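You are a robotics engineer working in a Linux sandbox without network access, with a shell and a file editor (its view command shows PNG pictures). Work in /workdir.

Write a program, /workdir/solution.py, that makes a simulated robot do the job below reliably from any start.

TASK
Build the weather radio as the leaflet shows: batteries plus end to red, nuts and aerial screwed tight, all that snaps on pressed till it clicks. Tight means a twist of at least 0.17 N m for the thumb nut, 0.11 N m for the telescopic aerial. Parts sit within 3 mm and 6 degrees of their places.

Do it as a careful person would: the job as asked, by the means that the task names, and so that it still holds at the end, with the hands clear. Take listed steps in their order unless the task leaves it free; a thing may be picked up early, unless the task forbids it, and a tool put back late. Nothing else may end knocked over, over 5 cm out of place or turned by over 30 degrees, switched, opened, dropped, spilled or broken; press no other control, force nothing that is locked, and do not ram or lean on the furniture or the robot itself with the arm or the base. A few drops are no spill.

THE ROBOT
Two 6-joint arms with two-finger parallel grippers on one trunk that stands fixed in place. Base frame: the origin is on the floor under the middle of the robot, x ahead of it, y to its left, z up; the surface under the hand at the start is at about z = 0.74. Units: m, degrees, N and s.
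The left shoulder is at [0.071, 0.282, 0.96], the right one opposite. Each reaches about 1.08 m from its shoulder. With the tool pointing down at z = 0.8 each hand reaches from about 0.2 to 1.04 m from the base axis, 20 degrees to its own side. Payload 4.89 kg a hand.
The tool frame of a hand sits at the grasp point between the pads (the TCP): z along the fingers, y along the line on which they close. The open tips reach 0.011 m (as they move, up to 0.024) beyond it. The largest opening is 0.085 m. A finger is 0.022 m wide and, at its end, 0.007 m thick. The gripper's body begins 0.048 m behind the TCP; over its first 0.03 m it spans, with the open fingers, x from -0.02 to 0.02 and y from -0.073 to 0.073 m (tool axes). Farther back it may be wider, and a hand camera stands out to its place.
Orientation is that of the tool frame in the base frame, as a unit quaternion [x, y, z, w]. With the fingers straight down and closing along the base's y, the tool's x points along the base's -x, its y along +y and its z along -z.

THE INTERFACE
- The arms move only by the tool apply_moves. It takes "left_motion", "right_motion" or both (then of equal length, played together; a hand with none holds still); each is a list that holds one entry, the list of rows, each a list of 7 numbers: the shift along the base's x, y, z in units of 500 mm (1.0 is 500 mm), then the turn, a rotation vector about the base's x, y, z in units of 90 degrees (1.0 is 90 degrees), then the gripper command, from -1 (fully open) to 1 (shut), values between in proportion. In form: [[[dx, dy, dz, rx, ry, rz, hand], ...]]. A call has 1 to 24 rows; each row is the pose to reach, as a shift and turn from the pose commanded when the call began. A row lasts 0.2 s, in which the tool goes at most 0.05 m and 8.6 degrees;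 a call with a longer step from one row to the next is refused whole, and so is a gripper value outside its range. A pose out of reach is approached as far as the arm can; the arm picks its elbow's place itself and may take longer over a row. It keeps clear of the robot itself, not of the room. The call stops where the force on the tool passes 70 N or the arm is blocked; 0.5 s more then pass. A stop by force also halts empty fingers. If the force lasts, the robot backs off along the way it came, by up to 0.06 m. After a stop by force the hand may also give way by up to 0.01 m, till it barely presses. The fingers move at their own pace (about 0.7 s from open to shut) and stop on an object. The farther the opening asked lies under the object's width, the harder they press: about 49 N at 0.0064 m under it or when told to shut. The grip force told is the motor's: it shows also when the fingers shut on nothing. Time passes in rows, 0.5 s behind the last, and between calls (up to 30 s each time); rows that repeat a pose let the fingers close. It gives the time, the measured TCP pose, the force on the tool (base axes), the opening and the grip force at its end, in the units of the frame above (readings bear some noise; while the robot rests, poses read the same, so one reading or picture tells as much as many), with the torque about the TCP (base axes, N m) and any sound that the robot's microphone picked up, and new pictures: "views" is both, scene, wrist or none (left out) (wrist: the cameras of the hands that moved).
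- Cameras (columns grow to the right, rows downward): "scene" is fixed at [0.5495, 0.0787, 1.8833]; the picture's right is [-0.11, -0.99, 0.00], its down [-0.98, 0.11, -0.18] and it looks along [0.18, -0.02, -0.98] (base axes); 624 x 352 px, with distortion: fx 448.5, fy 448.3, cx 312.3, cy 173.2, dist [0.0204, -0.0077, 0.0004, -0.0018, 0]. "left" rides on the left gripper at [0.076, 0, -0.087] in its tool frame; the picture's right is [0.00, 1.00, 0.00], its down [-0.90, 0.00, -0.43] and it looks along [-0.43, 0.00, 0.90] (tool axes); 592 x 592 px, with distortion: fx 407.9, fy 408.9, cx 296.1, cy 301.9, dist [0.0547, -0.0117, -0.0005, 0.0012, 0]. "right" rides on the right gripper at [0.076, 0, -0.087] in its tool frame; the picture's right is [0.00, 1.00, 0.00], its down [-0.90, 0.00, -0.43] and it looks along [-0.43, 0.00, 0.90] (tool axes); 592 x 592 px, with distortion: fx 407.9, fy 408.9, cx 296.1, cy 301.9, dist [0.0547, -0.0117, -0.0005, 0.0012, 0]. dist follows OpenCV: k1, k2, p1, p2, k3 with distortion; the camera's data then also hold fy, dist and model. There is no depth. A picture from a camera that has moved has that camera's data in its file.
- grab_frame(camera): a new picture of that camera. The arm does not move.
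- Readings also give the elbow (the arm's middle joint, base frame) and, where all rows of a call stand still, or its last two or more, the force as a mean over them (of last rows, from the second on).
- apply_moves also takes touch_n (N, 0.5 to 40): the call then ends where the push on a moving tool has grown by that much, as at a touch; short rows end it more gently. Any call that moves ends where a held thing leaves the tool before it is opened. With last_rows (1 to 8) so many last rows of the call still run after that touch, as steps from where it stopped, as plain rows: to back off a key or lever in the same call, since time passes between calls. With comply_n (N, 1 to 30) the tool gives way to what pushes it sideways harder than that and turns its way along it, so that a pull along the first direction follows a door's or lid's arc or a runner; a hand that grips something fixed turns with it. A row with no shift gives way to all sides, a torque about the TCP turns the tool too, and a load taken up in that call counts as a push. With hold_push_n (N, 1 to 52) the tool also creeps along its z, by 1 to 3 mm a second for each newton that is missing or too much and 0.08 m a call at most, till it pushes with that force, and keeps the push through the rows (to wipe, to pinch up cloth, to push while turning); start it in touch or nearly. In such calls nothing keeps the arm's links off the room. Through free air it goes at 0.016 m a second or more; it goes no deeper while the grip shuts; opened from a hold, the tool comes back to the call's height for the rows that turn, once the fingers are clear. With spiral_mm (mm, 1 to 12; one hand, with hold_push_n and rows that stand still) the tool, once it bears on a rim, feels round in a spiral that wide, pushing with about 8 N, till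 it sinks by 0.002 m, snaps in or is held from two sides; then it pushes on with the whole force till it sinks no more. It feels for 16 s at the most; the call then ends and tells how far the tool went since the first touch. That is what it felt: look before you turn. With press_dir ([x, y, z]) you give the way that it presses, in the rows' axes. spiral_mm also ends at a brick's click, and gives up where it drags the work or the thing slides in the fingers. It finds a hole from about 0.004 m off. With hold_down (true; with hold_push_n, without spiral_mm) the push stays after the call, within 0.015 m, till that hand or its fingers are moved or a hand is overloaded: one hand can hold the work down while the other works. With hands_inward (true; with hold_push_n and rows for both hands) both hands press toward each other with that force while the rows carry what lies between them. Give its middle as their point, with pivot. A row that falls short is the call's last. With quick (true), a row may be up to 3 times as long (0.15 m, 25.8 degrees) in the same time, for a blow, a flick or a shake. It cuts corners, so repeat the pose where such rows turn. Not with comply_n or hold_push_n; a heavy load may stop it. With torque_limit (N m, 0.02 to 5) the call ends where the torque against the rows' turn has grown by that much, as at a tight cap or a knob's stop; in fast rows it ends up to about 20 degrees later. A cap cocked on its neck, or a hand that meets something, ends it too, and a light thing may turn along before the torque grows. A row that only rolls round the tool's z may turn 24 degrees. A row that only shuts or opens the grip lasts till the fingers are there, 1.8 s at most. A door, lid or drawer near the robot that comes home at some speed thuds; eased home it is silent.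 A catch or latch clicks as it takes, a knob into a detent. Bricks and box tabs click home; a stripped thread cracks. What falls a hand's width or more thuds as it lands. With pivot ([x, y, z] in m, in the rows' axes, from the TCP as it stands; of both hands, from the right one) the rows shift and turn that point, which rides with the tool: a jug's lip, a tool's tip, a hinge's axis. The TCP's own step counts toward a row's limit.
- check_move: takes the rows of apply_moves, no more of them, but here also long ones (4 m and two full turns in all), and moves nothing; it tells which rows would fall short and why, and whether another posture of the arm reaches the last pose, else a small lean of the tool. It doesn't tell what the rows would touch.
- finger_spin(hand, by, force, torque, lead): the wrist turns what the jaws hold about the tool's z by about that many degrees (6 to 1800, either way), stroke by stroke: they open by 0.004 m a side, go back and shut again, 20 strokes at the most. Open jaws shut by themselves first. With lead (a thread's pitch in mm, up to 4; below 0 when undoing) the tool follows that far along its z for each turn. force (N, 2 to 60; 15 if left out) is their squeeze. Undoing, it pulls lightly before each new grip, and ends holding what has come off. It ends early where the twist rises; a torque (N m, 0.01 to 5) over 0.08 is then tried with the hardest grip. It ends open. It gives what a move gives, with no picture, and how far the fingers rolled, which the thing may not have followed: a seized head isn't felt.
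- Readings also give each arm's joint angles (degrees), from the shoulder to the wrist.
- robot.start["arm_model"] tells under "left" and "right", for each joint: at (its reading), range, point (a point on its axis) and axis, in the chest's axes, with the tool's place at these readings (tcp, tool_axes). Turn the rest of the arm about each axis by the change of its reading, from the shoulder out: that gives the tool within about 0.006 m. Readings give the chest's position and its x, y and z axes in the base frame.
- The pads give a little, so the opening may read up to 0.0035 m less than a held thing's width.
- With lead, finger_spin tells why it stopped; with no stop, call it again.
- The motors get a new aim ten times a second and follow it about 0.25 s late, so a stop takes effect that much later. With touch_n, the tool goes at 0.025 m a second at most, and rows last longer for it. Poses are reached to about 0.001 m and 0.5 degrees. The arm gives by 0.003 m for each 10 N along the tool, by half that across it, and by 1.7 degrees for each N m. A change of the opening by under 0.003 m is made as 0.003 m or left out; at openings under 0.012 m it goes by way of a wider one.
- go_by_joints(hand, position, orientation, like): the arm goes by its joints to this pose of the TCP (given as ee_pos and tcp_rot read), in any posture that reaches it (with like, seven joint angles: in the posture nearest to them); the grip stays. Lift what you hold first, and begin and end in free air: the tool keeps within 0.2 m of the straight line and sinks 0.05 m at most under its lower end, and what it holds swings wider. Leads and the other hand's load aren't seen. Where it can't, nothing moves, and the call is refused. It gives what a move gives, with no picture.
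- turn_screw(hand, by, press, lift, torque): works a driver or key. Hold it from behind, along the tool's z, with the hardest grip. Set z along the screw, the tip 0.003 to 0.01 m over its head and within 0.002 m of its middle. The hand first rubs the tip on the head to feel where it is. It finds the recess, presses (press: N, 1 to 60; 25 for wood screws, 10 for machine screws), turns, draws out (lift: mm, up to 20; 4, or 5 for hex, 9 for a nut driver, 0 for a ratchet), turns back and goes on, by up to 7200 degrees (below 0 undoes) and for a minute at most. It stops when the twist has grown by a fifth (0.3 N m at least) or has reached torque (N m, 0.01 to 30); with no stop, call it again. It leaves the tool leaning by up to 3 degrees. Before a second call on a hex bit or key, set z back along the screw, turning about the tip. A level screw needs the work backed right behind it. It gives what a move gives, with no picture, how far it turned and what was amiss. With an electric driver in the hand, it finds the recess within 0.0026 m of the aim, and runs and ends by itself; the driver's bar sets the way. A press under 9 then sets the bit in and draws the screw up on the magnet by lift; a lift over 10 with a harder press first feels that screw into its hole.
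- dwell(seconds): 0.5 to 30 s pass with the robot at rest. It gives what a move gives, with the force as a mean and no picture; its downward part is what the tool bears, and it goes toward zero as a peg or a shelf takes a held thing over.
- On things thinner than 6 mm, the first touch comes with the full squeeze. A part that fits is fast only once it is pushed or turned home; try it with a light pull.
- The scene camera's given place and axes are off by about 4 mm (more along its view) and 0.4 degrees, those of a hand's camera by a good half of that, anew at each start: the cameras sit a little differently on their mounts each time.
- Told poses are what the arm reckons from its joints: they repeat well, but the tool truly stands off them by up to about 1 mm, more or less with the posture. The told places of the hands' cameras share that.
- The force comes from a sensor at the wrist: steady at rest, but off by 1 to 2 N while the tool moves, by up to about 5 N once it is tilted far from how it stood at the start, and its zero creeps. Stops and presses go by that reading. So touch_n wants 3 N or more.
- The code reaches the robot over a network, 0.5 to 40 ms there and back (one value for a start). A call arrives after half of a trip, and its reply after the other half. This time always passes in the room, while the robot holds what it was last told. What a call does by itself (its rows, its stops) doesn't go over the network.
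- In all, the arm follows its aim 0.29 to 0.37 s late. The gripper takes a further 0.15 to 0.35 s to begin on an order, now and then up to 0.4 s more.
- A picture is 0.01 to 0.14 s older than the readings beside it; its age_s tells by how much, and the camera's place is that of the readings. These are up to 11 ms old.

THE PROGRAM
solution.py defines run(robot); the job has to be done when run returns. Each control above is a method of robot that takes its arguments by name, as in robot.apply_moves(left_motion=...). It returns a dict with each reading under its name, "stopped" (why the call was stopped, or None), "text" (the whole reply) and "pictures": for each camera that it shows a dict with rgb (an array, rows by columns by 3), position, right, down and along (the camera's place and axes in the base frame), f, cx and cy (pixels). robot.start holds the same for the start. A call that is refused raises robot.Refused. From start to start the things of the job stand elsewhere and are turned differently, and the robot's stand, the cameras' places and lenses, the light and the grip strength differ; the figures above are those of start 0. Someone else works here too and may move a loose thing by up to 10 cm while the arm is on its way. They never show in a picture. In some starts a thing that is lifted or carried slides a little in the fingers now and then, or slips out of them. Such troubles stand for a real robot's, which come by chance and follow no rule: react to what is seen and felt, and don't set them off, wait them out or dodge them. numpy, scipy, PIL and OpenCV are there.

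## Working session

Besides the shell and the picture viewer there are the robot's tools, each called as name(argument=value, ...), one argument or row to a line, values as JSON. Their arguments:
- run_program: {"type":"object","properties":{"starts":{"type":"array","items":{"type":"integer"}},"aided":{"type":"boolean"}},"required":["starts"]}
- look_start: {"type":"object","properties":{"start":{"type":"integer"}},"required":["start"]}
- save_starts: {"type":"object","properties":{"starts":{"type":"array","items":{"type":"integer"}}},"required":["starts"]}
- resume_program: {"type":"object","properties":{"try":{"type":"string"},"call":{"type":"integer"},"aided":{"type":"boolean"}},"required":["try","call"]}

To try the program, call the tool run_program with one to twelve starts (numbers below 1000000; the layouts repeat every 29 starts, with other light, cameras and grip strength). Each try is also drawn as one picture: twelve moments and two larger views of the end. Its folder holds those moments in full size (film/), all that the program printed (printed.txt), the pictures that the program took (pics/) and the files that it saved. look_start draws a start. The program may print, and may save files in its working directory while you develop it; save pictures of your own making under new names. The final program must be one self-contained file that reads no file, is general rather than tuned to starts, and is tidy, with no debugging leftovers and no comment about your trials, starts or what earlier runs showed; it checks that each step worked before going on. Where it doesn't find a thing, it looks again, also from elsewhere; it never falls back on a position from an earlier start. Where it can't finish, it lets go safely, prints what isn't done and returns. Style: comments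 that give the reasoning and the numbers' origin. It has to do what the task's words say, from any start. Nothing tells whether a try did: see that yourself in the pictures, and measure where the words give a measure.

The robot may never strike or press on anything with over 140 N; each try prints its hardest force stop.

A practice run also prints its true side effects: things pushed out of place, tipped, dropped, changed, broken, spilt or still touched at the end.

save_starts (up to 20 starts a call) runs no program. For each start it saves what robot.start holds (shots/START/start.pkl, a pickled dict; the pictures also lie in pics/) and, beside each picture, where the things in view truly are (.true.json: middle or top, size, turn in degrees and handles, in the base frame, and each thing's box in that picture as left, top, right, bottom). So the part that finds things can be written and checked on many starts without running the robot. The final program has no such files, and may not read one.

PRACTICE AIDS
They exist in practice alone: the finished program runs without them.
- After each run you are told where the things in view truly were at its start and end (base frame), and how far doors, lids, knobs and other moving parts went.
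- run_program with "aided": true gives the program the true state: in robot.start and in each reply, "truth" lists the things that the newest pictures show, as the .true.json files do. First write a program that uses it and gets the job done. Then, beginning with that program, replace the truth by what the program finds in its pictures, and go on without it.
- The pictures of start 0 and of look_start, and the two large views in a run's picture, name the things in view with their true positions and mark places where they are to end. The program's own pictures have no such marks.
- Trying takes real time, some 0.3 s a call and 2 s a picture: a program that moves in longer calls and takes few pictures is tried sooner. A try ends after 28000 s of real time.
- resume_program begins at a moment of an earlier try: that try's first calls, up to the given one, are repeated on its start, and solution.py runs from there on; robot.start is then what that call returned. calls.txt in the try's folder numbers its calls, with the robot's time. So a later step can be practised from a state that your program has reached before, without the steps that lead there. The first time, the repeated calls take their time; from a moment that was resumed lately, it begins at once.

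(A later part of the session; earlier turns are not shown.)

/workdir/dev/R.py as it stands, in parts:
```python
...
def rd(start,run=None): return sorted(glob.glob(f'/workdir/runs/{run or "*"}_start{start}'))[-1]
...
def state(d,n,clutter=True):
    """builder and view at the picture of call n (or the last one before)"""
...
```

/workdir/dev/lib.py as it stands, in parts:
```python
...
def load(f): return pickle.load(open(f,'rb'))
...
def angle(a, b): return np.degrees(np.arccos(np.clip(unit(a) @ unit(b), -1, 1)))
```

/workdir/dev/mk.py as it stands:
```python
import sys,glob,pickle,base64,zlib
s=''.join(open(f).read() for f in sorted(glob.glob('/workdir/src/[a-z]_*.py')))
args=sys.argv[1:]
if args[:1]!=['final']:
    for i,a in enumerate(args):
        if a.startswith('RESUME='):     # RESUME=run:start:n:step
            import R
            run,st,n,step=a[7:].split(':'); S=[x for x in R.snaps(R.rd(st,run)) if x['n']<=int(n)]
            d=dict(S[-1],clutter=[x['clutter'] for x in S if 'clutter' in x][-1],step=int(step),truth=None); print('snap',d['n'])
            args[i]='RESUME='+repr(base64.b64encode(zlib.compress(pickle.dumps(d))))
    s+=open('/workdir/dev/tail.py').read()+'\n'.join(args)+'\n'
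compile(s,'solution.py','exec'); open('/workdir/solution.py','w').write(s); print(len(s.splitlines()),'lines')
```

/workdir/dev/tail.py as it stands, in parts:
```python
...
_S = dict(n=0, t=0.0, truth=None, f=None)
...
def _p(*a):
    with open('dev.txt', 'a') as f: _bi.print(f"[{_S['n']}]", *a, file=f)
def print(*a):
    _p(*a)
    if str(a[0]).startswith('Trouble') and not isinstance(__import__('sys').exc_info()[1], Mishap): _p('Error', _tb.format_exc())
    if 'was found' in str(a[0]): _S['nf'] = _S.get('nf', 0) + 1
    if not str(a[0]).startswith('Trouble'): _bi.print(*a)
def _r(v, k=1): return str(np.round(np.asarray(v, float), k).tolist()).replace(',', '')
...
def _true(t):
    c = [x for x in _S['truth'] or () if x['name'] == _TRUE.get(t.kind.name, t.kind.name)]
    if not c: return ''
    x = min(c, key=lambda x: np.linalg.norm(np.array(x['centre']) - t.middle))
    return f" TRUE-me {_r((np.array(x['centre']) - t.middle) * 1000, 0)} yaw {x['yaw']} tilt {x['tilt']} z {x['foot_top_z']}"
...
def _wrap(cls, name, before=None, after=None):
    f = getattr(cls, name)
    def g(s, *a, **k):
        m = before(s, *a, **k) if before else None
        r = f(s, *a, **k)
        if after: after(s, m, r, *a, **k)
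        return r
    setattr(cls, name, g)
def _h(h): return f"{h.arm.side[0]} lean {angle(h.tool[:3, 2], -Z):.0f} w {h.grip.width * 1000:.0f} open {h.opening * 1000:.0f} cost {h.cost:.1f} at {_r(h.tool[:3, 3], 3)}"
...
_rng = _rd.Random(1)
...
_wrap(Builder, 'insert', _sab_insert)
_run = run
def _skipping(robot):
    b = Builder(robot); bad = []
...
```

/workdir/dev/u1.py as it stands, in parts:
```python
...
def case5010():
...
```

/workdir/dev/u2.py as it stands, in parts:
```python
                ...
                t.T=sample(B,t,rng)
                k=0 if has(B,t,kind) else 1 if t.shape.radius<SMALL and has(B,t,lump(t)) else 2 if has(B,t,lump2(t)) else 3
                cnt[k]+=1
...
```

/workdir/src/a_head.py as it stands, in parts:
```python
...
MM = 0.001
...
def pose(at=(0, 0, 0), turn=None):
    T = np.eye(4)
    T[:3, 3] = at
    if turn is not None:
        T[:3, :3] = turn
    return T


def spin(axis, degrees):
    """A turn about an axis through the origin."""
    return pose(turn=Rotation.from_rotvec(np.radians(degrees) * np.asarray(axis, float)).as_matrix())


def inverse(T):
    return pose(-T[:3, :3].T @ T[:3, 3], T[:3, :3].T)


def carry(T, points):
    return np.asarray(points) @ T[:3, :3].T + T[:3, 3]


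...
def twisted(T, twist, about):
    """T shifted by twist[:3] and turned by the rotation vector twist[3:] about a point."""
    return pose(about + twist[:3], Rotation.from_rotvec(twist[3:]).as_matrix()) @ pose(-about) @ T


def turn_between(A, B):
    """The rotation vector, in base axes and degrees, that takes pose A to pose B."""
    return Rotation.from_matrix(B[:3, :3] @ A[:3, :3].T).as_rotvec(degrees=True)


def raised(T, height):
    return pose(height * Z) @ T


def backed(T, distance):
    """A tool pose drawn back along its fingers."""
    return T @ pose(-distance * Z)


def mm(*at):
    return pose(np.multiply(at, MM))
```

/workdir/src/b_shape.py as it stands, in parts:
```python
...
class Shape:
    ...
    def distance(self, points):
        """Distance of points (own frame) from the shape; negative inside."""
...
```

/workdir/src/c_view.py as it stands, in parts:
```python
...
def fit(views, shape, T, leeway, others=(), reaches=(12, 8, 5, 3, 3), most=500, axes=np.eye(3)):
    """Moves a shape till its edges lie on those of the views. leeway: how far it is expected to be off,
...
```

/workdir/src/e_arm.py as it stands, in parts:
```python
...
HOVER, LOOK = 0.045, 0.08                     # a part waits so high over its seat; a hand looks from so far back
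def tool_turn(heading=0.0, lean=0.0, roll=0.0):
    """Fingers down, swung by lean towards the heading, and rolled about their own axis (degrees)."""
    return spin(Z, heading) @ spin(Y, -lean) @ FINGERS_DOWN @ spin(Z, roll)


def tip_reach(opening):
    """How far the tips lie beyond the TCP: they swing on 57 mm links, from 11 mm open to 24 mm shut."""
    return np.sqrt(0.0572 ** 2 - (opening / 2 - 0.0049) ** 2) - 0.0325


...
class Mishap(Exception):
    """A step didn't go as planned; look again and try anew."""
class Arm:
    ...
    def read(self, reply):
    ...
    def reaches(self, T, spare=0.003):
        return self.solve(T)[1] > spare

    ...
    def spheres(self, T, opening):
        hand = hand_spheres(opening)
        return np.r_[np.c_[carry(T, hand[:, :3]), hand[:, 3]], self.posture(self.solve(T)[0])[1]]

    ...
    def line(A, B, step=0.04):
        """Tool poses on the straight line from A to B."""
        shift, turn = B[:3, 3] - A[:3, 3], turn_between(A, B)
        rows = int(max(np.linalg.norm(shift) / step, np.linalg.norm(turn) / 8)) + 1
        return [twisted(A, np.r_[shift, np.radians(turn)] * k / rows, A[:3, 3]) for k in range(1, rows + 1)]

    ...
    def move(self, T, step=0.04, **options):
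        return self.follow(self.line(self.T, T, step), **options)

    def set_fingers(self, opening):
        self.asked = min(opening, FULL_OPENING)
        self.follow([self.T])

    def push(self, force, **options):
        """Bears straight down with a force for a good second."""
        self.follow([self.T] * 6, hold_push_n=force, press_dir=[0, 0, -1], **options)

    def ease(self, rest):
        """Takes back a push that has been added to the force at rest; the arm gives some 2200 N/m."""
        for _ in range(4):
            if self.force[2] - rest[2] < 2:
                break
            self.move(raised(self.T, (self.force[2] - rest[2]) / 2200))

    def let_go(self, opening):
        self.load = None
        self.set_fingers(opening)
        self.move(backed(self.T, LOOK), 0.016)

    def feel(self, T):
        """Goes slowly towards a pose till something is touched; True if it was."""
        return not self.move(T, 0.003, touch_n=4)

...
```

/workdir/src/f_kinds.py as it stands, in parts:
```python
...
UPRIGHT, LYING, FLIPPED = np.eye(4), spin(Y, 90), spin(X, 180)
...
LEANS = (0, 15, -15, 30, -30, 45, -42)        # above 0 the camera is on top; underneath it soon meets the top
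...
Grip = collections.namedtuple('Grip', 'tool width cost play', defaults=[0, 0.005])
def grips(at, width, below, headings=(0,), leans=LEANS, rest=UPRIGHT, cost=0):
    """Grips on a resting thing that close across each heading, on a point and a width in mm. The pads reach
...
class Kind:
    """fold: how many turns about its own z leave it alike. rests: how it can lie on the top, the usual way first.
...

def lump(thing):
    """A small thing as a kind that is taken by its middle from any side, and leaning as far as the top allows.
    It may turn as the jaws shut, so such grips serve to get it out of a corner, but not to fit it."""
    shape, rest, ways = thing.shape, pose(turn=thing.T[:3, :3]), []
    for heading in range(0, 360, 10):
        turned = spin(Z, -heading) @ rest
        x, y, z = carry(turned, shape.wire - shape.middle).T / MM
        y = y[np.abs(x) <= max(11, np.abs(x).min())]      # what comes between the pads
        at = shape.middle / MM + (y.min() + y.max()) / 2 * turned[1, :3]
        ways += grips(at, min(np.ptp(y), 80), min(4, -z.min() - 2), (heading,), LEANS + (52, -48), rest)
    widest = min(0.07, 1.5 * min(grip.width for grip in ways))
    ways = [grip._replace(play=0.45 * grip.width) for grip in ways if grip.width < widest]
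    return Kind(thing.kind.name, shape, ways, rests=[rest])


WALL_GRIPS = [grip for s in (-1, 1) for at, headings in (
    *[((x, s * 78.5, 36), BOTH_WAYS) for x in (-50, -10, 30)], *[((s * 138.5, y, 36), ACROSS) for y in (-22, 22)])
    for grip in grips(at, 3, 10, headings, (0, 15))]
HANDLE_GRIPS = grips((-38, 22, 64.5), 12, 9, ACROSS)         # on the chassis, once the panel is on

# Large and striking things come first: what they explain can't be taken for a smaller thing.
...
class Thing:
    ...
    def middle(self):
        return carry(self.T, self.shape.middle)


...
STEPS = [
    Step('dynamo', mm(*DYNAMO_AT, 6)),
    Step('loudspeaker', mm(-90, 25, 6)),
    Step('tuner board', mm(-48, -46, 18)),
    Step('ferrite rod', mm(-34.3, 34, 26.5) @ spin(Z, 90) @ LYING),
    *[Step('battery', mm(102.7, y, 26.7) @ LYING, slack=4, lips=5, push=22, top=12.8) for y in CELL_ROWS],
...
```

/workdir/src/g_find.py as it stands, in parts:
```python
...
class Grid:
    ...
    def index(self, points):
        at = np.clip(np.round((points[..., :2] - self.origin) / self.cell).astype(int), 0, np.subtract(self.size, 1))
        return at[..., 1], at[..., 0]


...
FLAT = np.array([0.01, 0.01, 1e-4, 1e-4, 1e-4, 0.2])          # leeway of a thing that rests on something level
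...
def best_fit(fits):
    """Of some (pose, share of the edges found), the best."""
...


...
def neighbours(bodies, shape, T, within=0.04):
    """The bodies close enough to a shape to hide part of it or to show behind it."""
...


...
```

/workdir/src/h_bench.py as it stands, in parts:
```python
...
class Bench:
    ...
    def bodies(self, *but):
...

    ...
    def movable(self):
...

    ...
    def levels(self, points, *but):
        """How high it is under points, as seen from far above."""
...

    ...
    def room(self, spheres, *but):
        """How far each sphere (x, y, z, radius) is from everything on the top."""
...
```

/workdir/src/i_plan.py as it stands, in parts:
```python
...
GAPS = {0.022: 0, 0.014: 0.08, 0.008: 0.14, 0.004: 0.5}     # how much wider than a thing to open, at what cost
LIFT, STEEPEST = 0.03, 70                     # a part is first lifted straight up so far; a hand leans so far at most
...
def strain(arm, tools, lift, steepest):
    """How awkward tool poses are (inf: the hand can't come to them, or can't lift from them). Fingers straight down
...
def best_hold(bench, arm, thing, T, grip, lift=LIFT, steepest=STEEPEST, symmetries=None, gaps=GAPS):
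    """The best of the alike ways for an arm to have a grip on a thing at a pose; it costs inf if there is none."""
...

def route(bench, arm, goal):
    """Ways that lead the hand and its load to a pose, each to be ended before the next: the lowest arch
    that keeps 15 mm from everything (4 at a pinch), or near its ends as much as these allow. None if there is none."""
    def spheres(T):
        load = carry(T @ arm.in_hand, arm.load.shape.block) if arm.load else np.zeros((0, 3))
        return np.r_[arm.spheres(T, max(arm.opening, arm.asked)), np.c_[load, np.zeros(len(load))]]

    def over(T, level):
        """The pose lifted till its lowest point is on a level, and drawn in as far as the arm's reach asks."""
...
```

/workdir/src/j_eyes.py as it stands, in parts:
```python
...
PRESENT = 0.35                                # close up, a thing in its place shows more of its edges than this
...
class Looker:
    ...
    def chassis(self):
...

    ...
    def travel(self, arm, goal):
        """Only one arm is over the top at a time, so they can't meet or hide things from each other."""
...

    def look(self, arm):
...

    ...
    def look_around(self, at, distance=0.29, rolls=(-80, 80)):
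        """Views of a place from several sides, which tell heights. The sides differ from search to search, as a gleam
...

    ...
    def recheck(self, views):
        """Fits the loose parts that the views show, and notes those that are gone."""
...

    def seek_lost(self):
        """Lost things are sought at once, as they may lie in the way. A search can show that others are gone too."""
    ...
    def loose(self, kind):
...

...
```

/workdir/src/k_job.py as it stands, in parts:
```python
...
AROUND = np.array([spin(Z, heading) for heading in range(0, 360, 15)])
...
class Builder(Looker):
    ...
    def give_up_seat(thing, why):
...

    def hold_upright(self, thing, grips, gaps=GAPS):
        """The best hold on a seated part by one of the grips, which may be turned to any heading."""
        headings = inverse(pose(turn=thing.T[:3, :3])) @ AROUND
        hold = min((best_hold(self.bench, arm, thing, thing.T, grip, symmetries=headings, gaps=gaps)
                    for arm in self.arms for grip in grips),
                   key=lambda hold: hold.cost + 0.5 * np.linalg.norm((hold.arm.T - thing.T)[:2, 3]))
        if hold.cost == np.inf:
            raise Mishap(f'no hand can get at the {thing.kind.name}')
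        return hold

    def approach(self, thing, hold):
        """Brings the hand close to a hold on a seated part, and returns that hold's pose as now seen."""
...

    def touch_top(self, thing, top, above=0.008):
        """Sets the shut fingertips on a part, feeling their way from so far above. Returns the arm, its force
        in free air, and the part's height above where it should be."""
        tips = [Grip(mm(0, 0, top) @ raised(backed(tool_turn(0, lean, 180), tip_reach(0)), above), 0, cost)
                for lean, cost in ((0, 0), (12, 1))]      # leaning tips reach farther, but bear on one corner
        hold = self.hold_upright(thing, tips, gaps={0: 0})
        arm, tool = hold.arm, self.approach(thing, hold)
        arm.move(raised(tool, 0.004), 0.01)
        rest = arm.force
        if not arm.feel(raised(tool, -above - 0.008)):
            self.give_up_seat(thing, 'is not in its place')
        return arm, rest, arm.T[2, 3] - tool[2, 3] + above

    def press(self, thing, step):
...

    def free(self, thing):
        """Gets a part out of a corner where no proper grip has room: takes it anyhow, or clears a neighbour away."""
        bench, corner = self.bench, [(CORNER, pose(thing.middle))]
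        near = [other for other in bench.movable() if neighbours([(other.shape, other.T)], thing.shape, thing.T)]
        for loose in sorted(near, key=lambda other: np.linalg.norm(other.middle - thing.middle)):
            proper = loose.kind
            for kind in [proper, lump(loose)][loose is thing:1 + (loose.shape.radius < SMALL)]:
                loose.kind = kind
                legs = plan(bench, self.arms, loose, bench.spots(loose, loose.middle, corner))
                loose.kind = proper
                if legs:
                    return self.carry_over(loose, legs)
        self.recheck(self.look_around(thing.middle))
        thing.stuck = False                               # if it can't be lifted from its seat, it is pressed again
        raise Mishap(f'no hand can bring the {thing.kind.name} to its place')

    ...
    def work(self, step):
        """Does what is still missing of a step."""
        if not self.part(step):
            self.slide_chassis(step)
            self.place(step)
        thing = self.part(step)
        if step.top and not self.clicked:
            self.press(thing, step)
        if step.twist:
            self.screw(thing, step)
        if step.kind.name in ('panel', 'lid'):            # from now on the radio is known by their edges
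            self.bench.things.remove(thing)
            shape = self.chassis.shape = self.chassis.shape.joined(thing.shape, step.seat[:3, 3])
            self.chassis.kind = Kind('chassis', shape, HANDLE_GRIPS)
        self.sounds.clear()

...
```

View /workdir/dev/m.png

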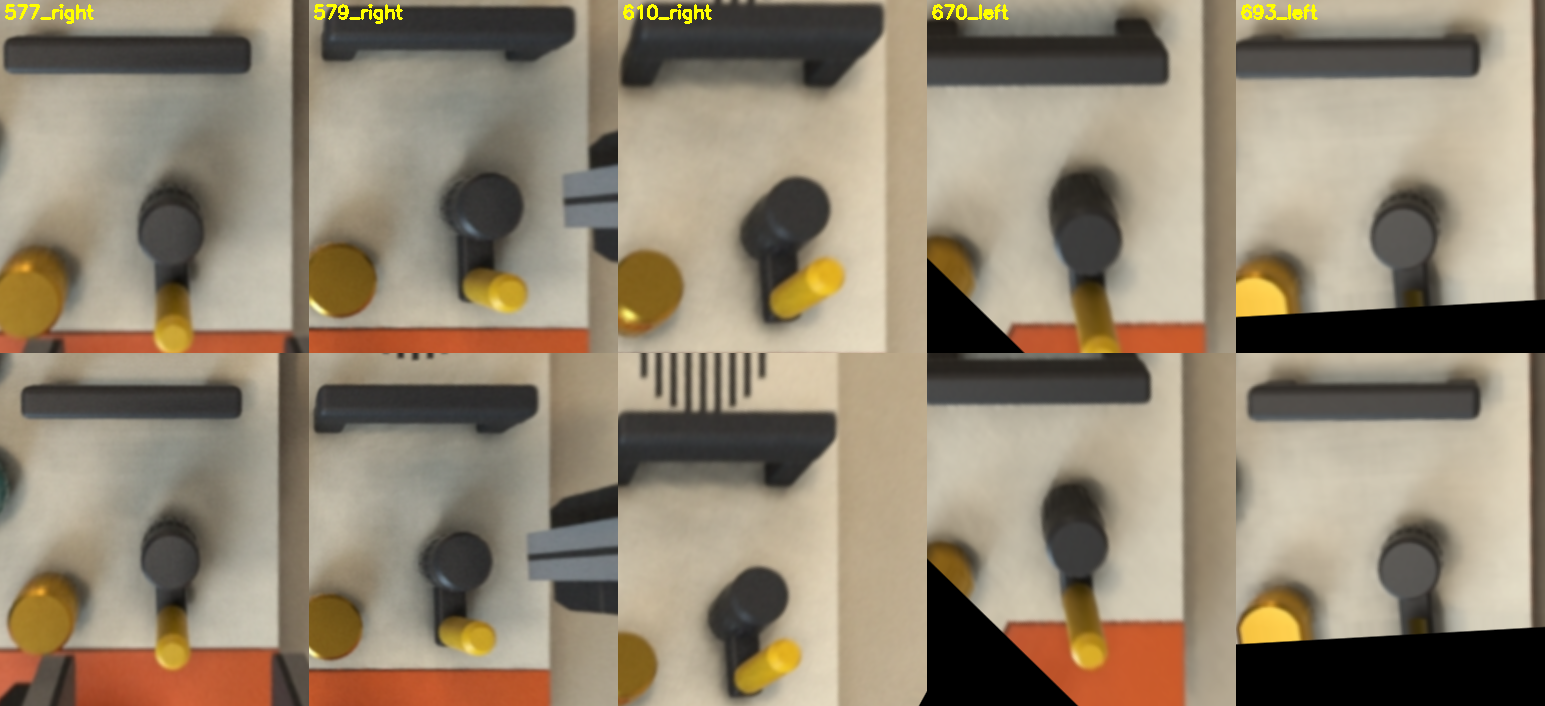

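```bash
cd /workdir/dev; python - <<'E'
import re
p='/workdir/src/f_kinds.py'; s=open(p).read()
a=s.index('def lump(thing):'); b=s.index('WALL_GRIPS =')
s=s[:a]+'''def lump(thing):
    """A small thing as a kind that is taken from any side where it is narrow, or end to end; by its middle, or with
    the pads reaching only 3 mm past the middle of an end; and leaning as far as the top allows.
    It may turn as the jaws shut, so such grips serve to get it out of a corner, but not to fit it."""
    shape, rest, ways = thing.shape, pose(turn=thing.T[:3, :3]), []
    along = np.degrees(np.arctan2(*rest[1::-1, 2 * int(abs(rest[2, 2]) < 0.7)]))
    outlines = {turn: carry(spin(Z, -along - turn) @ rest, shape.wire - shape.middle).T / MM
                for turn in range(0, 360, 10)}
    widest = 1.5 * min(np.ptp(y) for _, y, _ in outlines.values())
    for (turn, (x, y, z)), end in itertools.product(outlines.items(), (0, 1, -1)):
        if np.ptp(y) < (min(70, widest) if turn % 90 else 70):
            aside = end * (8 + max(0, (end * x).max() - np.ptp(y) / 2))
            y = y[np.abs(x - aside) <= max(11, np.abs(x - aside).min())]      # what comes between the pads
            at = carry(inverse(rest) @ spin(Z, along + turn), np.array([aside, (y.min() + y.max()) / 2, 0]))
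            ways += grips(shape.middle / MM + at, np.ptp(y), min(4, -z.min() - 2), (along + turn,),
                          LEANS + (52, -48), rest, abs(end))
    return Kind(thing.kind.name, shape, [grip._replace(play=0.45 * grip.width) for grip in ways], rests=[rest])


'''+s[b:]
open(p,'w').write(s)
E
sed -n '/def wire/,/def distance/p' ../src/b_shape.py
sed -i 's/k=0 if has(B,t,kind) else 1 if t.shape.radius<SMALL and has(B,t,lump(t)) else 2 if has(B,t,lump2(t)) else 3/k=0 if has(B,t,kind) else 2 if has(B,t,lump(t)) else 3/' u2.py
export OMP_NUM_THREADS=1; python u1.py | tail -2; (timeout 540 python u2.py 1 15,9 25 > u2a.txt 2>&1 &) ; timeout 540 python u2.py 2 3,5,11,17 20 > u2b.txt 2>&1; sleep 20; cat u2a.txt u2b.txt
```

```text
    def wire(self):
        """Up to 300 points along its edges."""
        rims = self.rims[::len(self.rims) // 300 + 1]
        return self.centre[rims[:, 0].astype(int)] + self.half[rims[:, 0].astype(int)] * rims[:, 1:4]

    def distance(self, points):
proper 66 2 0.6024556159973145 [('left', np.float64(1.7), 34, 0), ('left', np.float64(1.7), 34, 0)]
lump 432 0 1.0208275318145752 []
   none 254 bulb [-31. -33.  53.] [ 0.57 -0.82  0.  ]
   none 250 bulb [-30. -37.  53.] [-0.47  0.88  0.  ]
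   none 250 bulb [-39.  97.   7.] [ 0.97 -0.25  0.  ]
   none 257 bulb [ 27. -88.   7.] [ 0.99 -0.17  0.  ]
   none 257 bulb [-51.   9.  53.] [-0.53  0.85  0.  ]
   none 257 bulb [162. -48.   7.] [ 0.51 -0.86  0.  ]
   none 257 bulb [-17. -27.  53.] [0.95 0.31 0.  ]
   none 257 bulb [-62. -15.  53.] [ 0.07 -1.    0.  ]
   none 257 bulb [150. -48.   7.] [-0.21  0.98  0.  ]
   none 261 bulb [ 18. -15.  53.] [0.69 0.72 0.  ]
   none 261 bulb [107.  94.   7.] [ 0.88 -0.47  0.  ]
   none 261 bulb [-12. -88.   7.] [-0.98 -0.2   0.  ]
15 bulb proper/lump/offset/none [79  0  9 12]
   none 254 thumb nut [54. 93.  8.] [-0. -0. -1.]
   none 250 thumb nut [-6. 94. 12.] [0.61 0.79 0.  ]
   none 257 thumb nut [153. -42.   8.] [0. 0. 1.]
   none 257 thumb nut [153. -63.   8.] [0. 0. 1.]
9 thumb nut proper/lump/offset/none [92  0  4  4]
   none 254 ferrite rod [-115.   52.   14.] [-0.22 -0.98  0.  ]
   none 254 ferrite rod [-11. -65.  30.] [ 0.98 -0.21  0.  ]
   none 250 ferrite rod [115.  -8.  21.] [-0.85  0.53  0.  ]
   none 250 ferrite rod [109.   5.  21.] [-0.42 -0.91  0.  ]
   none 250 ferrite rod [119. -36.  21.] [0.9  0.43 0.  ]
   none 261 ferrite rod [-65.  58.  14.] [ 0.01 -1.    0.  ]
   none 261 ferrite rod [-42.  19.  14.] [0.16 0.99 0.  ]
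3 ferrite rod proper/lump/offset/none [68  0  5  7]
   none 250 battery [ 33. 100.  13.] [-0.89 -0.45  0.  ]
   none 261 battery [ 26. -20.  19.] [-0.26  0.97  0.  ]
5 battery proper/lump/offset/none [73  0  5  2]
11 tuning knob proper/lump/offset/none [77  0  3  0]
   none 254 aerial [61. 95.  9.] [ 0.99 -0.15  0.  ]
   none 257 aerial [ -6. -25.  55.] [0.67 0.75 0.  ]
   none 261 aerial [39. 18. 55.] [-0.97 -0.24  0.  ]
17 aerial proper/lump/offset/none [71  0  6  3]
```

```bash
cd /workdir/dev; cat > u9.py <<'E'
from u1 import *
import collections
def why(B,t):
    b=B.bench; kind=lump(t); rows=[]
    for a in B.arms:
        for g in kind.grips:
            tool=t.T@g.tool; c=strain(a,tool[None],LIFT,STEEPEST)[0]
            sh=a.spheres(tool,g.width); op=a.spheres(tool,g.width+.004)
            r=b.room(op,t); own=(t.shape.distance(carry(inverse(t.T),op[:,:3]))-op[:,3]).min()
            rows.append((np.isfinite(c),round(r.min()*1000,1),round(own*1000,1),round(g.width*1000),g.cost,round(angle(tool[:3,2],-Z)),np.round(carry(inverse(B.chassis.T),op[r.argmin(),:3])*1000).tolist(),op[r.argmin(),3]*1000))
    print('at',np.round(t.middle,3),np.round(carry(inverse(B.chassis.T),t.middle)*1000),'reachable',sum(r[0] for r in rows),len(rows))
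    for r in sorted(rows,reverse=True)[:3]: print('    ',*r)
B,t,_=case5010(); why(B,t)
for st,n,step,T,k in load('u2_1.pkl'):
    if k==3:
        B,_=state(rd(st,'041'),n); t=[x for x in B.bench.movable() if x.kind is STEPS[step].kind][0]; t.T=T; why(B,t)
E
python u9.py
```

```text
chassis 0.5866352263386813 [0.82455699 0.12308071 0.7399495 ]
bulb 0.5857095805746688 [[ 0.    -0.956 -0.292 -0.05 ]
 [-0.    -0.292  0.956 -0.02 ]
 [-1.    -0.    -0.     0.053]
 [ 0.     0.     0.     1.   ]]
at [0.817 0.178 0.793] [-55.  -5.  53.] reachable 200 432
     True -0.2 2.0 33 0 30 [-50.0, -29.0, 63.0] 6.0
     True -0.2 2.0 33 0 30 [-50.0, -29.0, 63.0] 6.0
     True -0.2 2.0 33 0 15 [-50.0, -29.0, 62.0] 6.0
at [0.788 0.153 0.793] [-31. -33.  53.] reachable 211 432
     True -2.6 2.1 13 1 0 [-31.0, -6.0, 62.0] 3.5
     True -2.6 2.1 13 1 0 [-31.0, -6.0, 62.0] 3.5
     True -3.0 2.3 13 1 15 [-32.0, -5.0, 62.0] 3.5
at [0.765 0.027 0.793] [-30. -37.  53.] reachable 266 432
     True -0.5 1.1 13 1 0 [-51.0, -30.0, 60.0] 6.0
     True -0.5 1.1 13 1 0 [-51.0, -30.0, 60.0] 6.0
     True -0.5 1.1 13 1 0 [-51.0, -30.0, 60.0] 6.0
at [0.899 0.038 0.747] [-39.  97.   7.] reachable 150 432
     True -1.7 1.7 9 1 15 [-80.0, 76.0, 54.0] 10.0
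     True -1.7 1.7 9 1 15 [-80.0, 76.0, 54.0] 10.0
     True -4.8 2.0 33 1 15 [-15.0, 83.0, 50.0] 10.0
at [0.808 0.006 0.747] [ 27. -88.   7.] reachable 233 432
     True -0.4 2.0 33 1 15 [5.0, -83.0, 11.0] 3.5
     True -0.4 2.0 33 1 15 [5.0, -83.0, 11.0] 3.5
     True -0.4 2.0 33 1 15 [5.0, -83.0, 11.0] 3.5
at [0.725 0.099 0.793] [-51.   9.  53.] reachable 326 432
     True -2.9 1.1 13 1 0 [-47.0, 31.0, 60.0] 6.0
     True -2.9 1.1 13 1 0 [-47.0, 31.0, 60.0] 6.0
     True -2.9 1.1 13 1 0 [-47.0, 31.0, 60.0] 6.0
at [0.941 0.053 0.747] [162. -48.   7.] reachable 109 432
     True -1.6 2.0 14 1 15 [135.0, -66.0, 54.0] 10.0
     True -1.6 2.0 14 1 15 [135.0, -66.0, 54.0] 10.0
     True -1.6 1.5 13 1 15 [136.0, -71.0, 54.0] 10.0
at [0.761 0.065 0.793] [-17. -27.  53.] reachable 250 432
     True -0.9 2.0 33 1 0 [-42.0, -19.0, 63.0] 3.5
     True -0.9 2.0 33 1 0 [-42.0, -19.0, 63.0] 3.5
     True -0.9 2.0 33 1 0 [-42.0, -19.0, 63.0] 3.5
at [0.715 0.075 0.793] [-62. -15.  53.] reachable 332 432
     True 0.5 2.0 13 1 52 [-50.0, 4.0, 66.0] 6.0
     True 0.4 2.2 13 1 45 [-50.0, 3.0, 66.0] 6.0
     True 0.4 2.1 13 1 48 [-50.0, 4.0, 66.0] 6.0
at [0.929 0.053 0.747] [150. -48.   7.] reachable 104 432
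     True -6.1 2.0 33 1 15 [138.0, -23.0, 50.0] 10.0
     True -6.1 2.0 33 1 15 [138.0, -23.0, 50.0] 10.0
     True -6.4 2.0 14 0 15 [129.0, -37.0, 50.0] 10.0
at [0.799 0.027 0.793] [ 18. -15.  53.] reachable 273 432
     True -0.6 0.9 13 0 48 [32.0, -21.0, 61.0] 3.5
     True -0.6 0.9 13 0 48 [32.0, -21.0, 61.0] 3.5
     True -0.7 0.8 13 0 52 [32.0, -21.0, 62.0] 3.5
at [ 0.907 -0.062  0.747] [107.  94.   7.] reachable 114 432
     True -6.1 2.0 33 1 15 [128.0, 75.0, 50.0] 10.0
     True -6.1 2.0 33 1 15 [128.0, 75.0, 50.0] 10.0
     True -6.1 2.0 33 1 15 [128.0, 75.0, 50.0] 10.0
at [0.725 0.058 0.747] [-12. -88.   7.] reachable 336 432
     True -1.2 2.0 33 1 15 [9.0, -82.0, 11.0] 3.5
     True -1.2 2.0 33 1 15 [9.0, -82.0, 11.0] 3.5
     True -1.2 2.0 33 1 15 [9.0, -82.0, 11.0] 3.5
at [0.918 0.077 0.748] [54. 93.  8.] reachable 552 1944
     True -2.7 2.5 25 1 15 [77.0, 85.0, 51.0] 10.0
     True -2.7 2.5 25 1 15 [77.0, 85.0, 51.0] 10.0
     True -4.6 2.5 25 1 15 [32.0, 82.0, 51.0] 10.0
at [0.896 0.005 0.752] [-6. 94. 12.] reachable 233 648
     True -4.0 2.0 16 1 15 [-24.0, 56.0, 74.0] 13.000000000000002
     True -4.0 2.0 16 1 15 [-24.0, 56.0, 74.0] 13.000000000000002
     True -5.6 2.0 25 1 15 [10.0, 80.0, 45.0] 6.0
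at [0.932 0.06  0.748] [153. -42.   8.] reachable 525 1944
     True -1.6 2.1 25 1 15 [146.0, -19.0, 51.0] 10.0
     True -1.6 2.1 25 1 15 [146.0, -19.0, 51.0] 10.0
     True -4.3 2.1 25 1 15 [142.0, -21.0, 51.0] 10.0
at [0.933 0.039 0.748] [153. -63.   8.] reachable 524 1944
     True -1.1 2.1 25 1 15 [144.0, -86.0, 51.0] 10.0
     True -1.1 2.1 25 1 15 [144.0, -86.0, 51.0] 10.0
     True -3.3 2.1 25 1 15 [144.0, -40.0, 51.0] 10.0
```

```bash
cd /workdir/dev; python - <<'E'
p='/workdir/src/i_plan.py'; s=open(p).read()
a=s.index('def route(')
s=s[:a]+'''def plan_drag(bench, arms, thing):
    """The shortest free way to drag a thing under the shut fingertips to where it can be gripped: the hold with the
    tips on its top, and the shift; or None. Upright tips may bear anywhere along their 22 mm, leaning ones on a corner."""
    def free(shift):
        rooms = bench.room(body + np.linspace(0, np.r_[shift, 0], 12)[:, None], thing).min(1)
        return rooms.min() > min(0, rooms[0]) - MM and np.ptp(bench.levels(np.array([top, top + shift]), thing)) < 0.003

    def roomy(hold, shift):
        way = hold.arm.line(hold.tool, pose(shift) @ hold.tool, 0.004)
        return all(hold.arm.reaches(backed(T, LOOK)) and bench.room(hold.arm.spheres(T, 0), thing).min() > MM
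                   for T in way)

    body = np.pad(carry(thing.T, thing.shape.wire), ((0, 0), (0, 1)))
    body = body[body[:, 2] > body[:, 2].min() + 0.003]                        # what it rests on is no obstacle
    top = np.r_[thing.middle[:2], bench.levels(thing.middle[None])]
    tips = [pose(top) @ tool_turn(heading, lean, 180) @ mm(x, 0, 0) for heading in range(0, 360, 15)
            for lean, x in ((0, 0), (0, 8), (0, -8), (12, 10), (24, 10))]
    tips = [Grip(inverse(thing.T) @ backed(tip, tip_reach(0)), 0, 30 * np.linalg.norm(tip[:3, 3] - top)) for tip in tips]
    holds = [best_hold(bench, arm, thing, thing.T, tip, symmetries=UPRIGHT[None], gaps={0: 0})
             for arm in arms for tip in tips]
    holds = sorted((hold for hold in holds if hold.cost < np.inf), key=lambda hold: hold.cost)
    for length, heading in itertools.product((0.015, 0.025, 0.04, 0.06), AROUND):
        shift = length * heading[:3, 0]
        hold = free(shift) and next((hold for hold in holds if roomy(hold, shift)), None)
        if hold and any(best_hold(bench, arm, thing, pose(shift) @ thing.T, grip).cost < np.inf
                        for arm in arms for grip in thing.kind.grips):
            return hold, shift
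    return None


'''+s[a:]
s=s.replace("top = np.r_[thing.middle[:2], bench.levels(thing.middle[None])]","top = np.r_[thing.middle[:2], bench.levels(thing.middle[None]) + MM]")
open(p,'w').write(s)

p='/workdir/src/k_job.py'; s=open(p).read()
s=s.replace('''    def touch_top(self, thing, top, above=0.008):''','''    def align(self, thing):
        """The crank's round hub can roll between the pads, and pressing it home can turn it by 3 degrees more.
        So it is first turned on its shaft till it points within 2 degrees as in the leaflet."""
        for _ in range(4):
            hold = self.hold_upright(thing, thing.kind.grips[:6], turns=AROUND[:1])
            arm, tool = hold.arm, self.approach(thing, hold)
            views, near = [self.look(arm)], neighbours(self.bench.bodies(thing), thing.shape, thing.T)
            T, share = best_fit(fit(views, thing.shape, thing.T @ turn, FLAT, near) for turn in AROUND)
            off = turn_between(thing.T, T)[2]
            if not share > PRESENT or abs(off) > 15:
                self.give_up_seat(thing, 'is not in its place')
            if abs(off) < 2:
                return
            if not arm.move(thing.T @ spin(Z, off) @ inverse(thing.T) @ tool, 0.006, touch_n=6):
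                raise Mishap(f'the fingers met something on their way to the {thing.kind.name}')
            arm.set_fingers(0)
            arm.move(tool)
            arm.let_go(hold.opening)

    def touch_top(self, thing, top, above=0.008):''')
s=s.replace('''    def hold_upright(self, thing, grips, gaps=GAPS):
        """The best hold on a seated part by one of the grips, which may be turned to any heading."""
        headings = inverse(pose(turn=thing.T[:3, :3])) @ AROUND
''','''    def hold_upright(self, thing, grips, gaps=GAPS, any_heading=True):
        """The best hold on a seated part by one of the grips."""
        headings = inverse(pose(turn=thing.T[:3, :3])) @ AROUND if any_heading else None
''').replace("turns=AROUND[:1]","any_heading=False")
s=s.replace('''    def free(self, thing):
        """Gets a part out of a corner where no proper grip has room: takes it anyhow, or clears a neighbour away."""
''','''    def drag(self, thing, hold, shift):
        """A part may slide or roll under the fingertips, so it is sought anew afterwards."""
        arm, arm.asked, self.tried = hold.arm, 0, hold
        self.travel(arm, backed(hold.tool, HOVER))
        arm.move(raised(hold.tool, 0.006), 0.006, touch_n=6)
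        rest, thing.lost, thing.fallen = arm.force, True, True
        if arm.feel(raised(hold.tool, -0.007)):
            arm.push(5)
            arm.move(pose(shift) @ arm.T, 0.003, touch_n=10)
            arm.ease(rest)
        arm.let_go(0)
        self.seek_lost()

    def free(self, thing):
        """Gets a part out of a corner where no proper grip has room: takes it anyhow, clears a neighbour away,
        or drags it out."""
''')
s=s.replace('''        self.recheck(self.look_around(thing.middle))
        thing.stuck = False ''','''        if way := plan_drag(bench, self.arms, thing):
            return self.drag(thing, *way)
        self.recheck(self.look_around(thing.middle))
        thing.stuck = False ''')
s=s.replace('''        if step.top and not self.clicked:
            self.press(thing, step)''','''        if step.top and not self.clicked:
            if step.kind.name == 'crank':
                self.align(thing)
            self.press(thing, step)''')
open(p,'w').write(s)
E
cat > u10.py <<'E'
from u1 import *
def go(B,t):
    t0=time.time(); r=plan_drag(B.bench,B.arms,t)
    print(t.kind.name,np.round(carry(inverse(B.chassis.T),t.middle)*1000),f'{time.time()-t0:.0f}s',r and (r[0].arm.side,round(r[0].cost,1),round(angle(r[0].tool[:3,2],-Z)),np.round(r[1]@B.chassis.T[:3,:3]*1000),'tip low',round(((lambda s:(s[:,2]-s[:,3]).min())(r[0].arm.spheres(r[0].tool,0))-carry(t.T,t.shape.wire)[:,2].max())*1000,1)),flush=True)
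if sys.argv[1]=='1': B,t,_=case5010(); go(B,t)
for st,n,step,T,k in load(f'u2_{sys.argv[1]}.pkl'):
    if k==3:
        B,_=state(rd(st,'041'),n); t=[x for x in B.bench.movable() if x.kind is STEPS[step].kind][0]; t.T=T; go(B,t)
E
export OMP_NUM_THREADS=1; python u10.py 2 > u2b.txt 2>&1 & python u10.py 1; wait; cat u2b.txt
```

```text
chassis 0.5866352263386813 [0.82455699 0.12308071 0.7399495 ]
bulb 0.5857095805746688 [[ 0.    -0.956 -0.292 -0.05 ]
 [-0.    -0.292  0.956 -0.02 ]
 [-1.    -0.    -0.     0.053]
 [ 0.     0.     0.     1.   ]]
bulb [-55.  -5.  53.] 1s ('left', np.float64(0.2), 0, array([ 1., 15.,  0.]), 'tip low', np.float64(1.0))
bulb [-31. -33.  53.] 4s None
bulb [-30. -37.  53.] 6s ('left', np.float64(0.7), 0, array([  6., -24.,   0.]), 'tip low', np.float64(1.0))
bulb [-39.  97.   7.] 0s ('left', np.float64(0.5), 12, array([ 0., 15.,  0.]), 'tip low', np.float64(1.5))
bulb [ 27. -88.   7.] 2s ('right', np.float64(0.5), 0, array([-15.,  -3.,   0.]), 'tip low', np.float64(1.0))
bulb [-51.   9.  53.] 3s ('left', np.float64(0.5), 0, array([-7., 13.,  0.]), 'tip low', np.float64(1.0))
bulb [162. -48.   7.] 4s ('left', np.float64(0.5), 12, array([22., 11.,  0.]), 'tip low', np.float64(1.5))
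bulb [-17. -27.  53.] 1s ('left', np.float64(0.7), 0, array([13.,  7.,  0.]), 'tip low', np.float64(1.0))
bulb [-62. -15.  53.] 5s ('left', np.float64(0.2), 0, array([ 8., 13.,  0.]), 'tip low', np.float64(1.0))
bulb [150. -48.   7.] 0s ('left', np.float64(0.9), 12, array([15., -1.,  0.]), 'tip low', np.float64(1.5))
bulb [ 18. -15.  53.] 2s ('left', np.float64(0.1), 0, array([-0., 15.,  0.]), 'tip low', np.float64(1.0))
bulb [107.  94.   7.] 3s ('right', np.float64(0.7), 12, array([-0., 25.,  0.]), 'tip low', np.float64(1.5))
bulb [-12. -88.   7.] 1s ('left', np.float64(0.5), 0, array([-14.,  -4.,   0.]), 'tip low', np.float64(1.0))
thumb nut [54. 93.  8.] 0s ('left', np.float64(0.7), 12, array([ 1., 15.,  0.]), 'tip low', np.float64(1.4))
thumb nut [-6. 94. 12.] 0s ('left', np.float64(0.5), 12, array([ 0., 15.,  0.]), 'tip low', np.float64(0.6))
thumb nut [153. -42.   8.] 0s ('left', np.float64(0.7), 12, array([15., -1.,  0.]), 'tip low', np.float64(1.4))
thumb nut [153. -63.   8.] 0s ('left', np.float64(0.7), 12, array([15., -1.,  0.]), 'tip low', np.float64(1.4))
ferrite rod [-115.   52.   14.] 1s None
ferrite rod [-11. -65.  30.] 2s None
ferrite rod [115.  -8.  21.] 2s None
ferrite rod [109.   5.  21.] 3s ('right', np.float64(0.1), 0, array([ 0., 25.,  0.]), 'tip low', np.float64(1.0))
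ferrite rod [119. -36.  21.] 2s None
ferrite rod [-65.  58.  14.] 3s ('left', np.float64(0.8), 0, array([15.,  0.,  0.]), 'tip low', np.float64(1.0))
ferrite rod [-42.  19.  14.] 1s ('left', np.float64(0.6), 0, array([-13.,   7.,   0.]), 'tip low', np.float64(1.0))
battery [ 33. 100.  13.] 1s ('right', np.float64(0.4), 12, array([ 0., 15.,  0.]), 'tip low', np.float64(1.5))
battery [ 26. -20.  19.] 4s None
aerial [61. 95.  9.] 0s ('left', np.float64(0.6), 12, array([-3., 15.,  0.]), 'tip low', np.float64(-3.8))
aerial [ -6. -25.  55.] 3s None
aerial [39. 18. 55.] 3s ('left', np.float64(0.9), 12, array([-14.,   4.,   0.]), 'tip low', np.float64(-3.8))
```

```bash
cd /workdir/dev; python - <<'E'
p='/workdir/dev/tail.py'; s=open(p).read()
s=s.replace("_run = run\n",'''_wrap(Builder, 'drag', lambda s, t, h, sh: (_p(' DRAG', t.kind.name, _h(h), _r(sh * 1000), 'from', _r(t.middle, 3), _true(t))))
_al = Builder.align
def _align(s, t):
    global turn_between
    tb = turn_between
    def tb2(A, B):
        r = tb(A, B)
        if A is t.T: _p(' ALIGN off', _r(r), _true(t), 'chassis', round(np.degrees(np.arctan2(s.chassis.T[1, 0], s.chassis.T[0, 0])), 1))
        return r
    turn_between = tb2
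    try: _al(s, t)
    finally: turn_between = tb
Builder.align = _align
_pl = Builder.place
def _place(s, st):
    if st.kind.name in globals().get('DRAG', ()) and not _S.get(('dr', st.kind.name)):
        _S['dr', st.kind.name] = 1
        for _ in range(2):
            t = s.loose(st.kind)[-1]; way = plan_drag(s.bench, s.arms, t)
            if way: s.drag(t, *way)
    return _pl(s, st)
Builder.place = _place
_lo = Builder.lower
def _lower(s, arm, tool, st, fr):
    if st.kind.name == 'crank' and 'CRANK_OFF' in globals():
        tool = twisted(tool, np.radians([0, 0, 0, 0, 0, _rng.choice(CRANK_OFF)]), (s.chassis.T @ st.seat)[:3, 3])
    return _lo(s, arm, tool, st, fr)
Builder.lower = _lower
_run = run
''')
open(p,'w').write(s)
E
python mk.py
```

```text
2287 lines
```

run_program(
  starts=[5010,5011],
  aided=true,
)

```text
start 5010: the program ran to its end; ended at 1612 s after 694 calls; force stops 0; side effects: none; picture: runs/043_start5010/film.png
truly, at the start (base frame, m): radio chassis middle [0.868, 0.085, 0.769], turned -89.0 degrees; loudspeaker middle [0.815, -0.344, 0.756], turned 58.0 degrees; dynamo middle [0.697, -0.288, 0.766], turned -17.0 degrees; tuner board middle [0.74, 0.196, 0.76], turned 84.0 degrees; radio panel middle [0.929, 0.411, 0.754], turned -154.0 degrees; ferrite rod middle [0.657, 0.089, 0.748], turned -112.0 degrees; radio battery middle [0.794, -0.116, 0.753], turned -86.0 degrees; radio battery middle [1.011, -0.021, 0.753], turned 19.0 degrees; radio battery middle [0.796, -0.227, 0.753], turned -143.0 degrees; battery lid middle [1.099, -0.213, 0.752], turned -113.0 degrees; thumb nut middle [0.727, 0.34, 0.748], turned -65.0 degrees; thumb nut middle [0.711, 0.062, 0.748], turned -16.0 degrees; telescopic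 aerial middle [0.692, -0.212, 0.815], turned -95.0 degrees; small knob middle [1.028, 0.182, 0.749], turned -151.0 degrees; small knob middle [0.983, 0.078, 0.749], turned 22.0 degrees; tuning knob middle [0.707, 0.003, 0.749], turned -6.0 degrees
truly, at the end (base frame, m): radio chassis middle [0.821, 0.124, 0.769], turned -88.0 degrees; radio panel middle [0.819, 0.162, 0.796], turned -88.0 degrees; battery lid middle [0.825, 0.022, 0.789], turned -87.0 degrees; thumb nut middle [0.805, 0.245, 0.794], turned -75.0 degrees; thumb nut middle [0.81, 0.078, 0.794], turned -52.0 degrees; telescopic aerial middle [0.878, 0.248, 0.853], turned -69.0 degrees; small knob middle [0.772, 0.216, 0.796], turned -87.0 degrees; small knob middle [0.773, 0.173, 0.796], turned 38.0 degrees; tuning knob middle [0.774, 0.123, 0.796], turned -62.0 degrees; winding crank middle [0.859, 0.094, 0.802], turned -88.0 degrees; lamp dome middle [0.765, 0.076, 0.799], turned 166.0 degrees; check valve middle [0.73, -0.575, 0.751], turned -90.0 degrees
The radio is built.

start 5011: the program ran to its end; ended at 670 s after 375 calls; force stops 0; side effects: none; picture: runs/043_start5011/film.png
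truly, at the start (base frame, m): radio chassis middle [0.815, -0.105, 0.769], turned -90.0 degrees; loudspeaker middle [0.947, -0.173, 0.756], turned 120.0 degrees; dynamo middle [0.905, -0.532, 0.766], turned 163.0 degrees; tuner board middle [0.957, -0.021, 0.76], turned 101.0 degrees; radio panel middle [0.789, 0.235, 0.754], turned -92.0 degrees; ferrite rod middle [0.632, -0.243, 0.748], turned 123.0 degrees; radio battery middle [0.781, -0.512, 0.753], turned 135.0 degrees; radio battery middle [0.779, -0.293, 0.753], turned 72.0 degrees; radio battery middle [0.665, -0.541, 0.753], turned -142.0 degrees; battery lid middle [1.051, -0.43, 0.752], turned -79.0 degrees; thumb nut middle [0.607, -0.104, 0.748], turned -86.0 degrees; thumb nut middle [0.693, -0.145, 0.748], turned -106.0 degrees; telescopic aerial middle [0.688, -0.427, 0.815], turned -89.0 degrees; small knob middle [0.613, -0.15, 0.749], turned 88.0 degrees; small knob middle [0.913, 0.165, 0.749], turned 29.0 degrees; tuning knob middle [0.679, -0.036, 0.749], turned 70.0 degrees
truly, at the end (base frame, m): radio chassis middle [0.796, -0.046, 0.769], turned -91.0 degrees; tuner board middle [0.751, 0.003, 0.778], turned -91.0 degrees; radio panel middle [0.789, 0.235, 0.754], turned -92.0 degrees; ferrite rod middle [0.831, -0.014, 0.767], turned 179.0 degrees; radio battery middle [0.794, -0.148, 0.767], turned -91.0 degrees; radio battery middle [0.751, -0.147, 0.767], turned -91.0 degrees; battery lid middle [1.051, -0.43, 0.752], turned -79.0 degrees; thumb nut middle [0.658, -0.11, 0.748], turned -107.0 degrees; telescopic aerial middle [0.688, -0.427, 0.815], turned -89.0 degrees; small knob middle [0.613, -0.15, 0.749], turned 88.0 degrees; small knob middle [0.913, 0.165, 0.749],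 turned 29.0 degrees; alert lamp middle [0.846, -0.485, 0.747], turned -137.0 degrees; lamp dome middle [0.661, 0.099, 0.753], turned 145.0 degrees; parts rest middle [0.687, -0.369, 0.75], turned -89.0 degrees
Not done: battery, panel, lid, thumb nut, thumb nut, tuning knob, small knob, small knob, crank, bulb, cap, aerial
```

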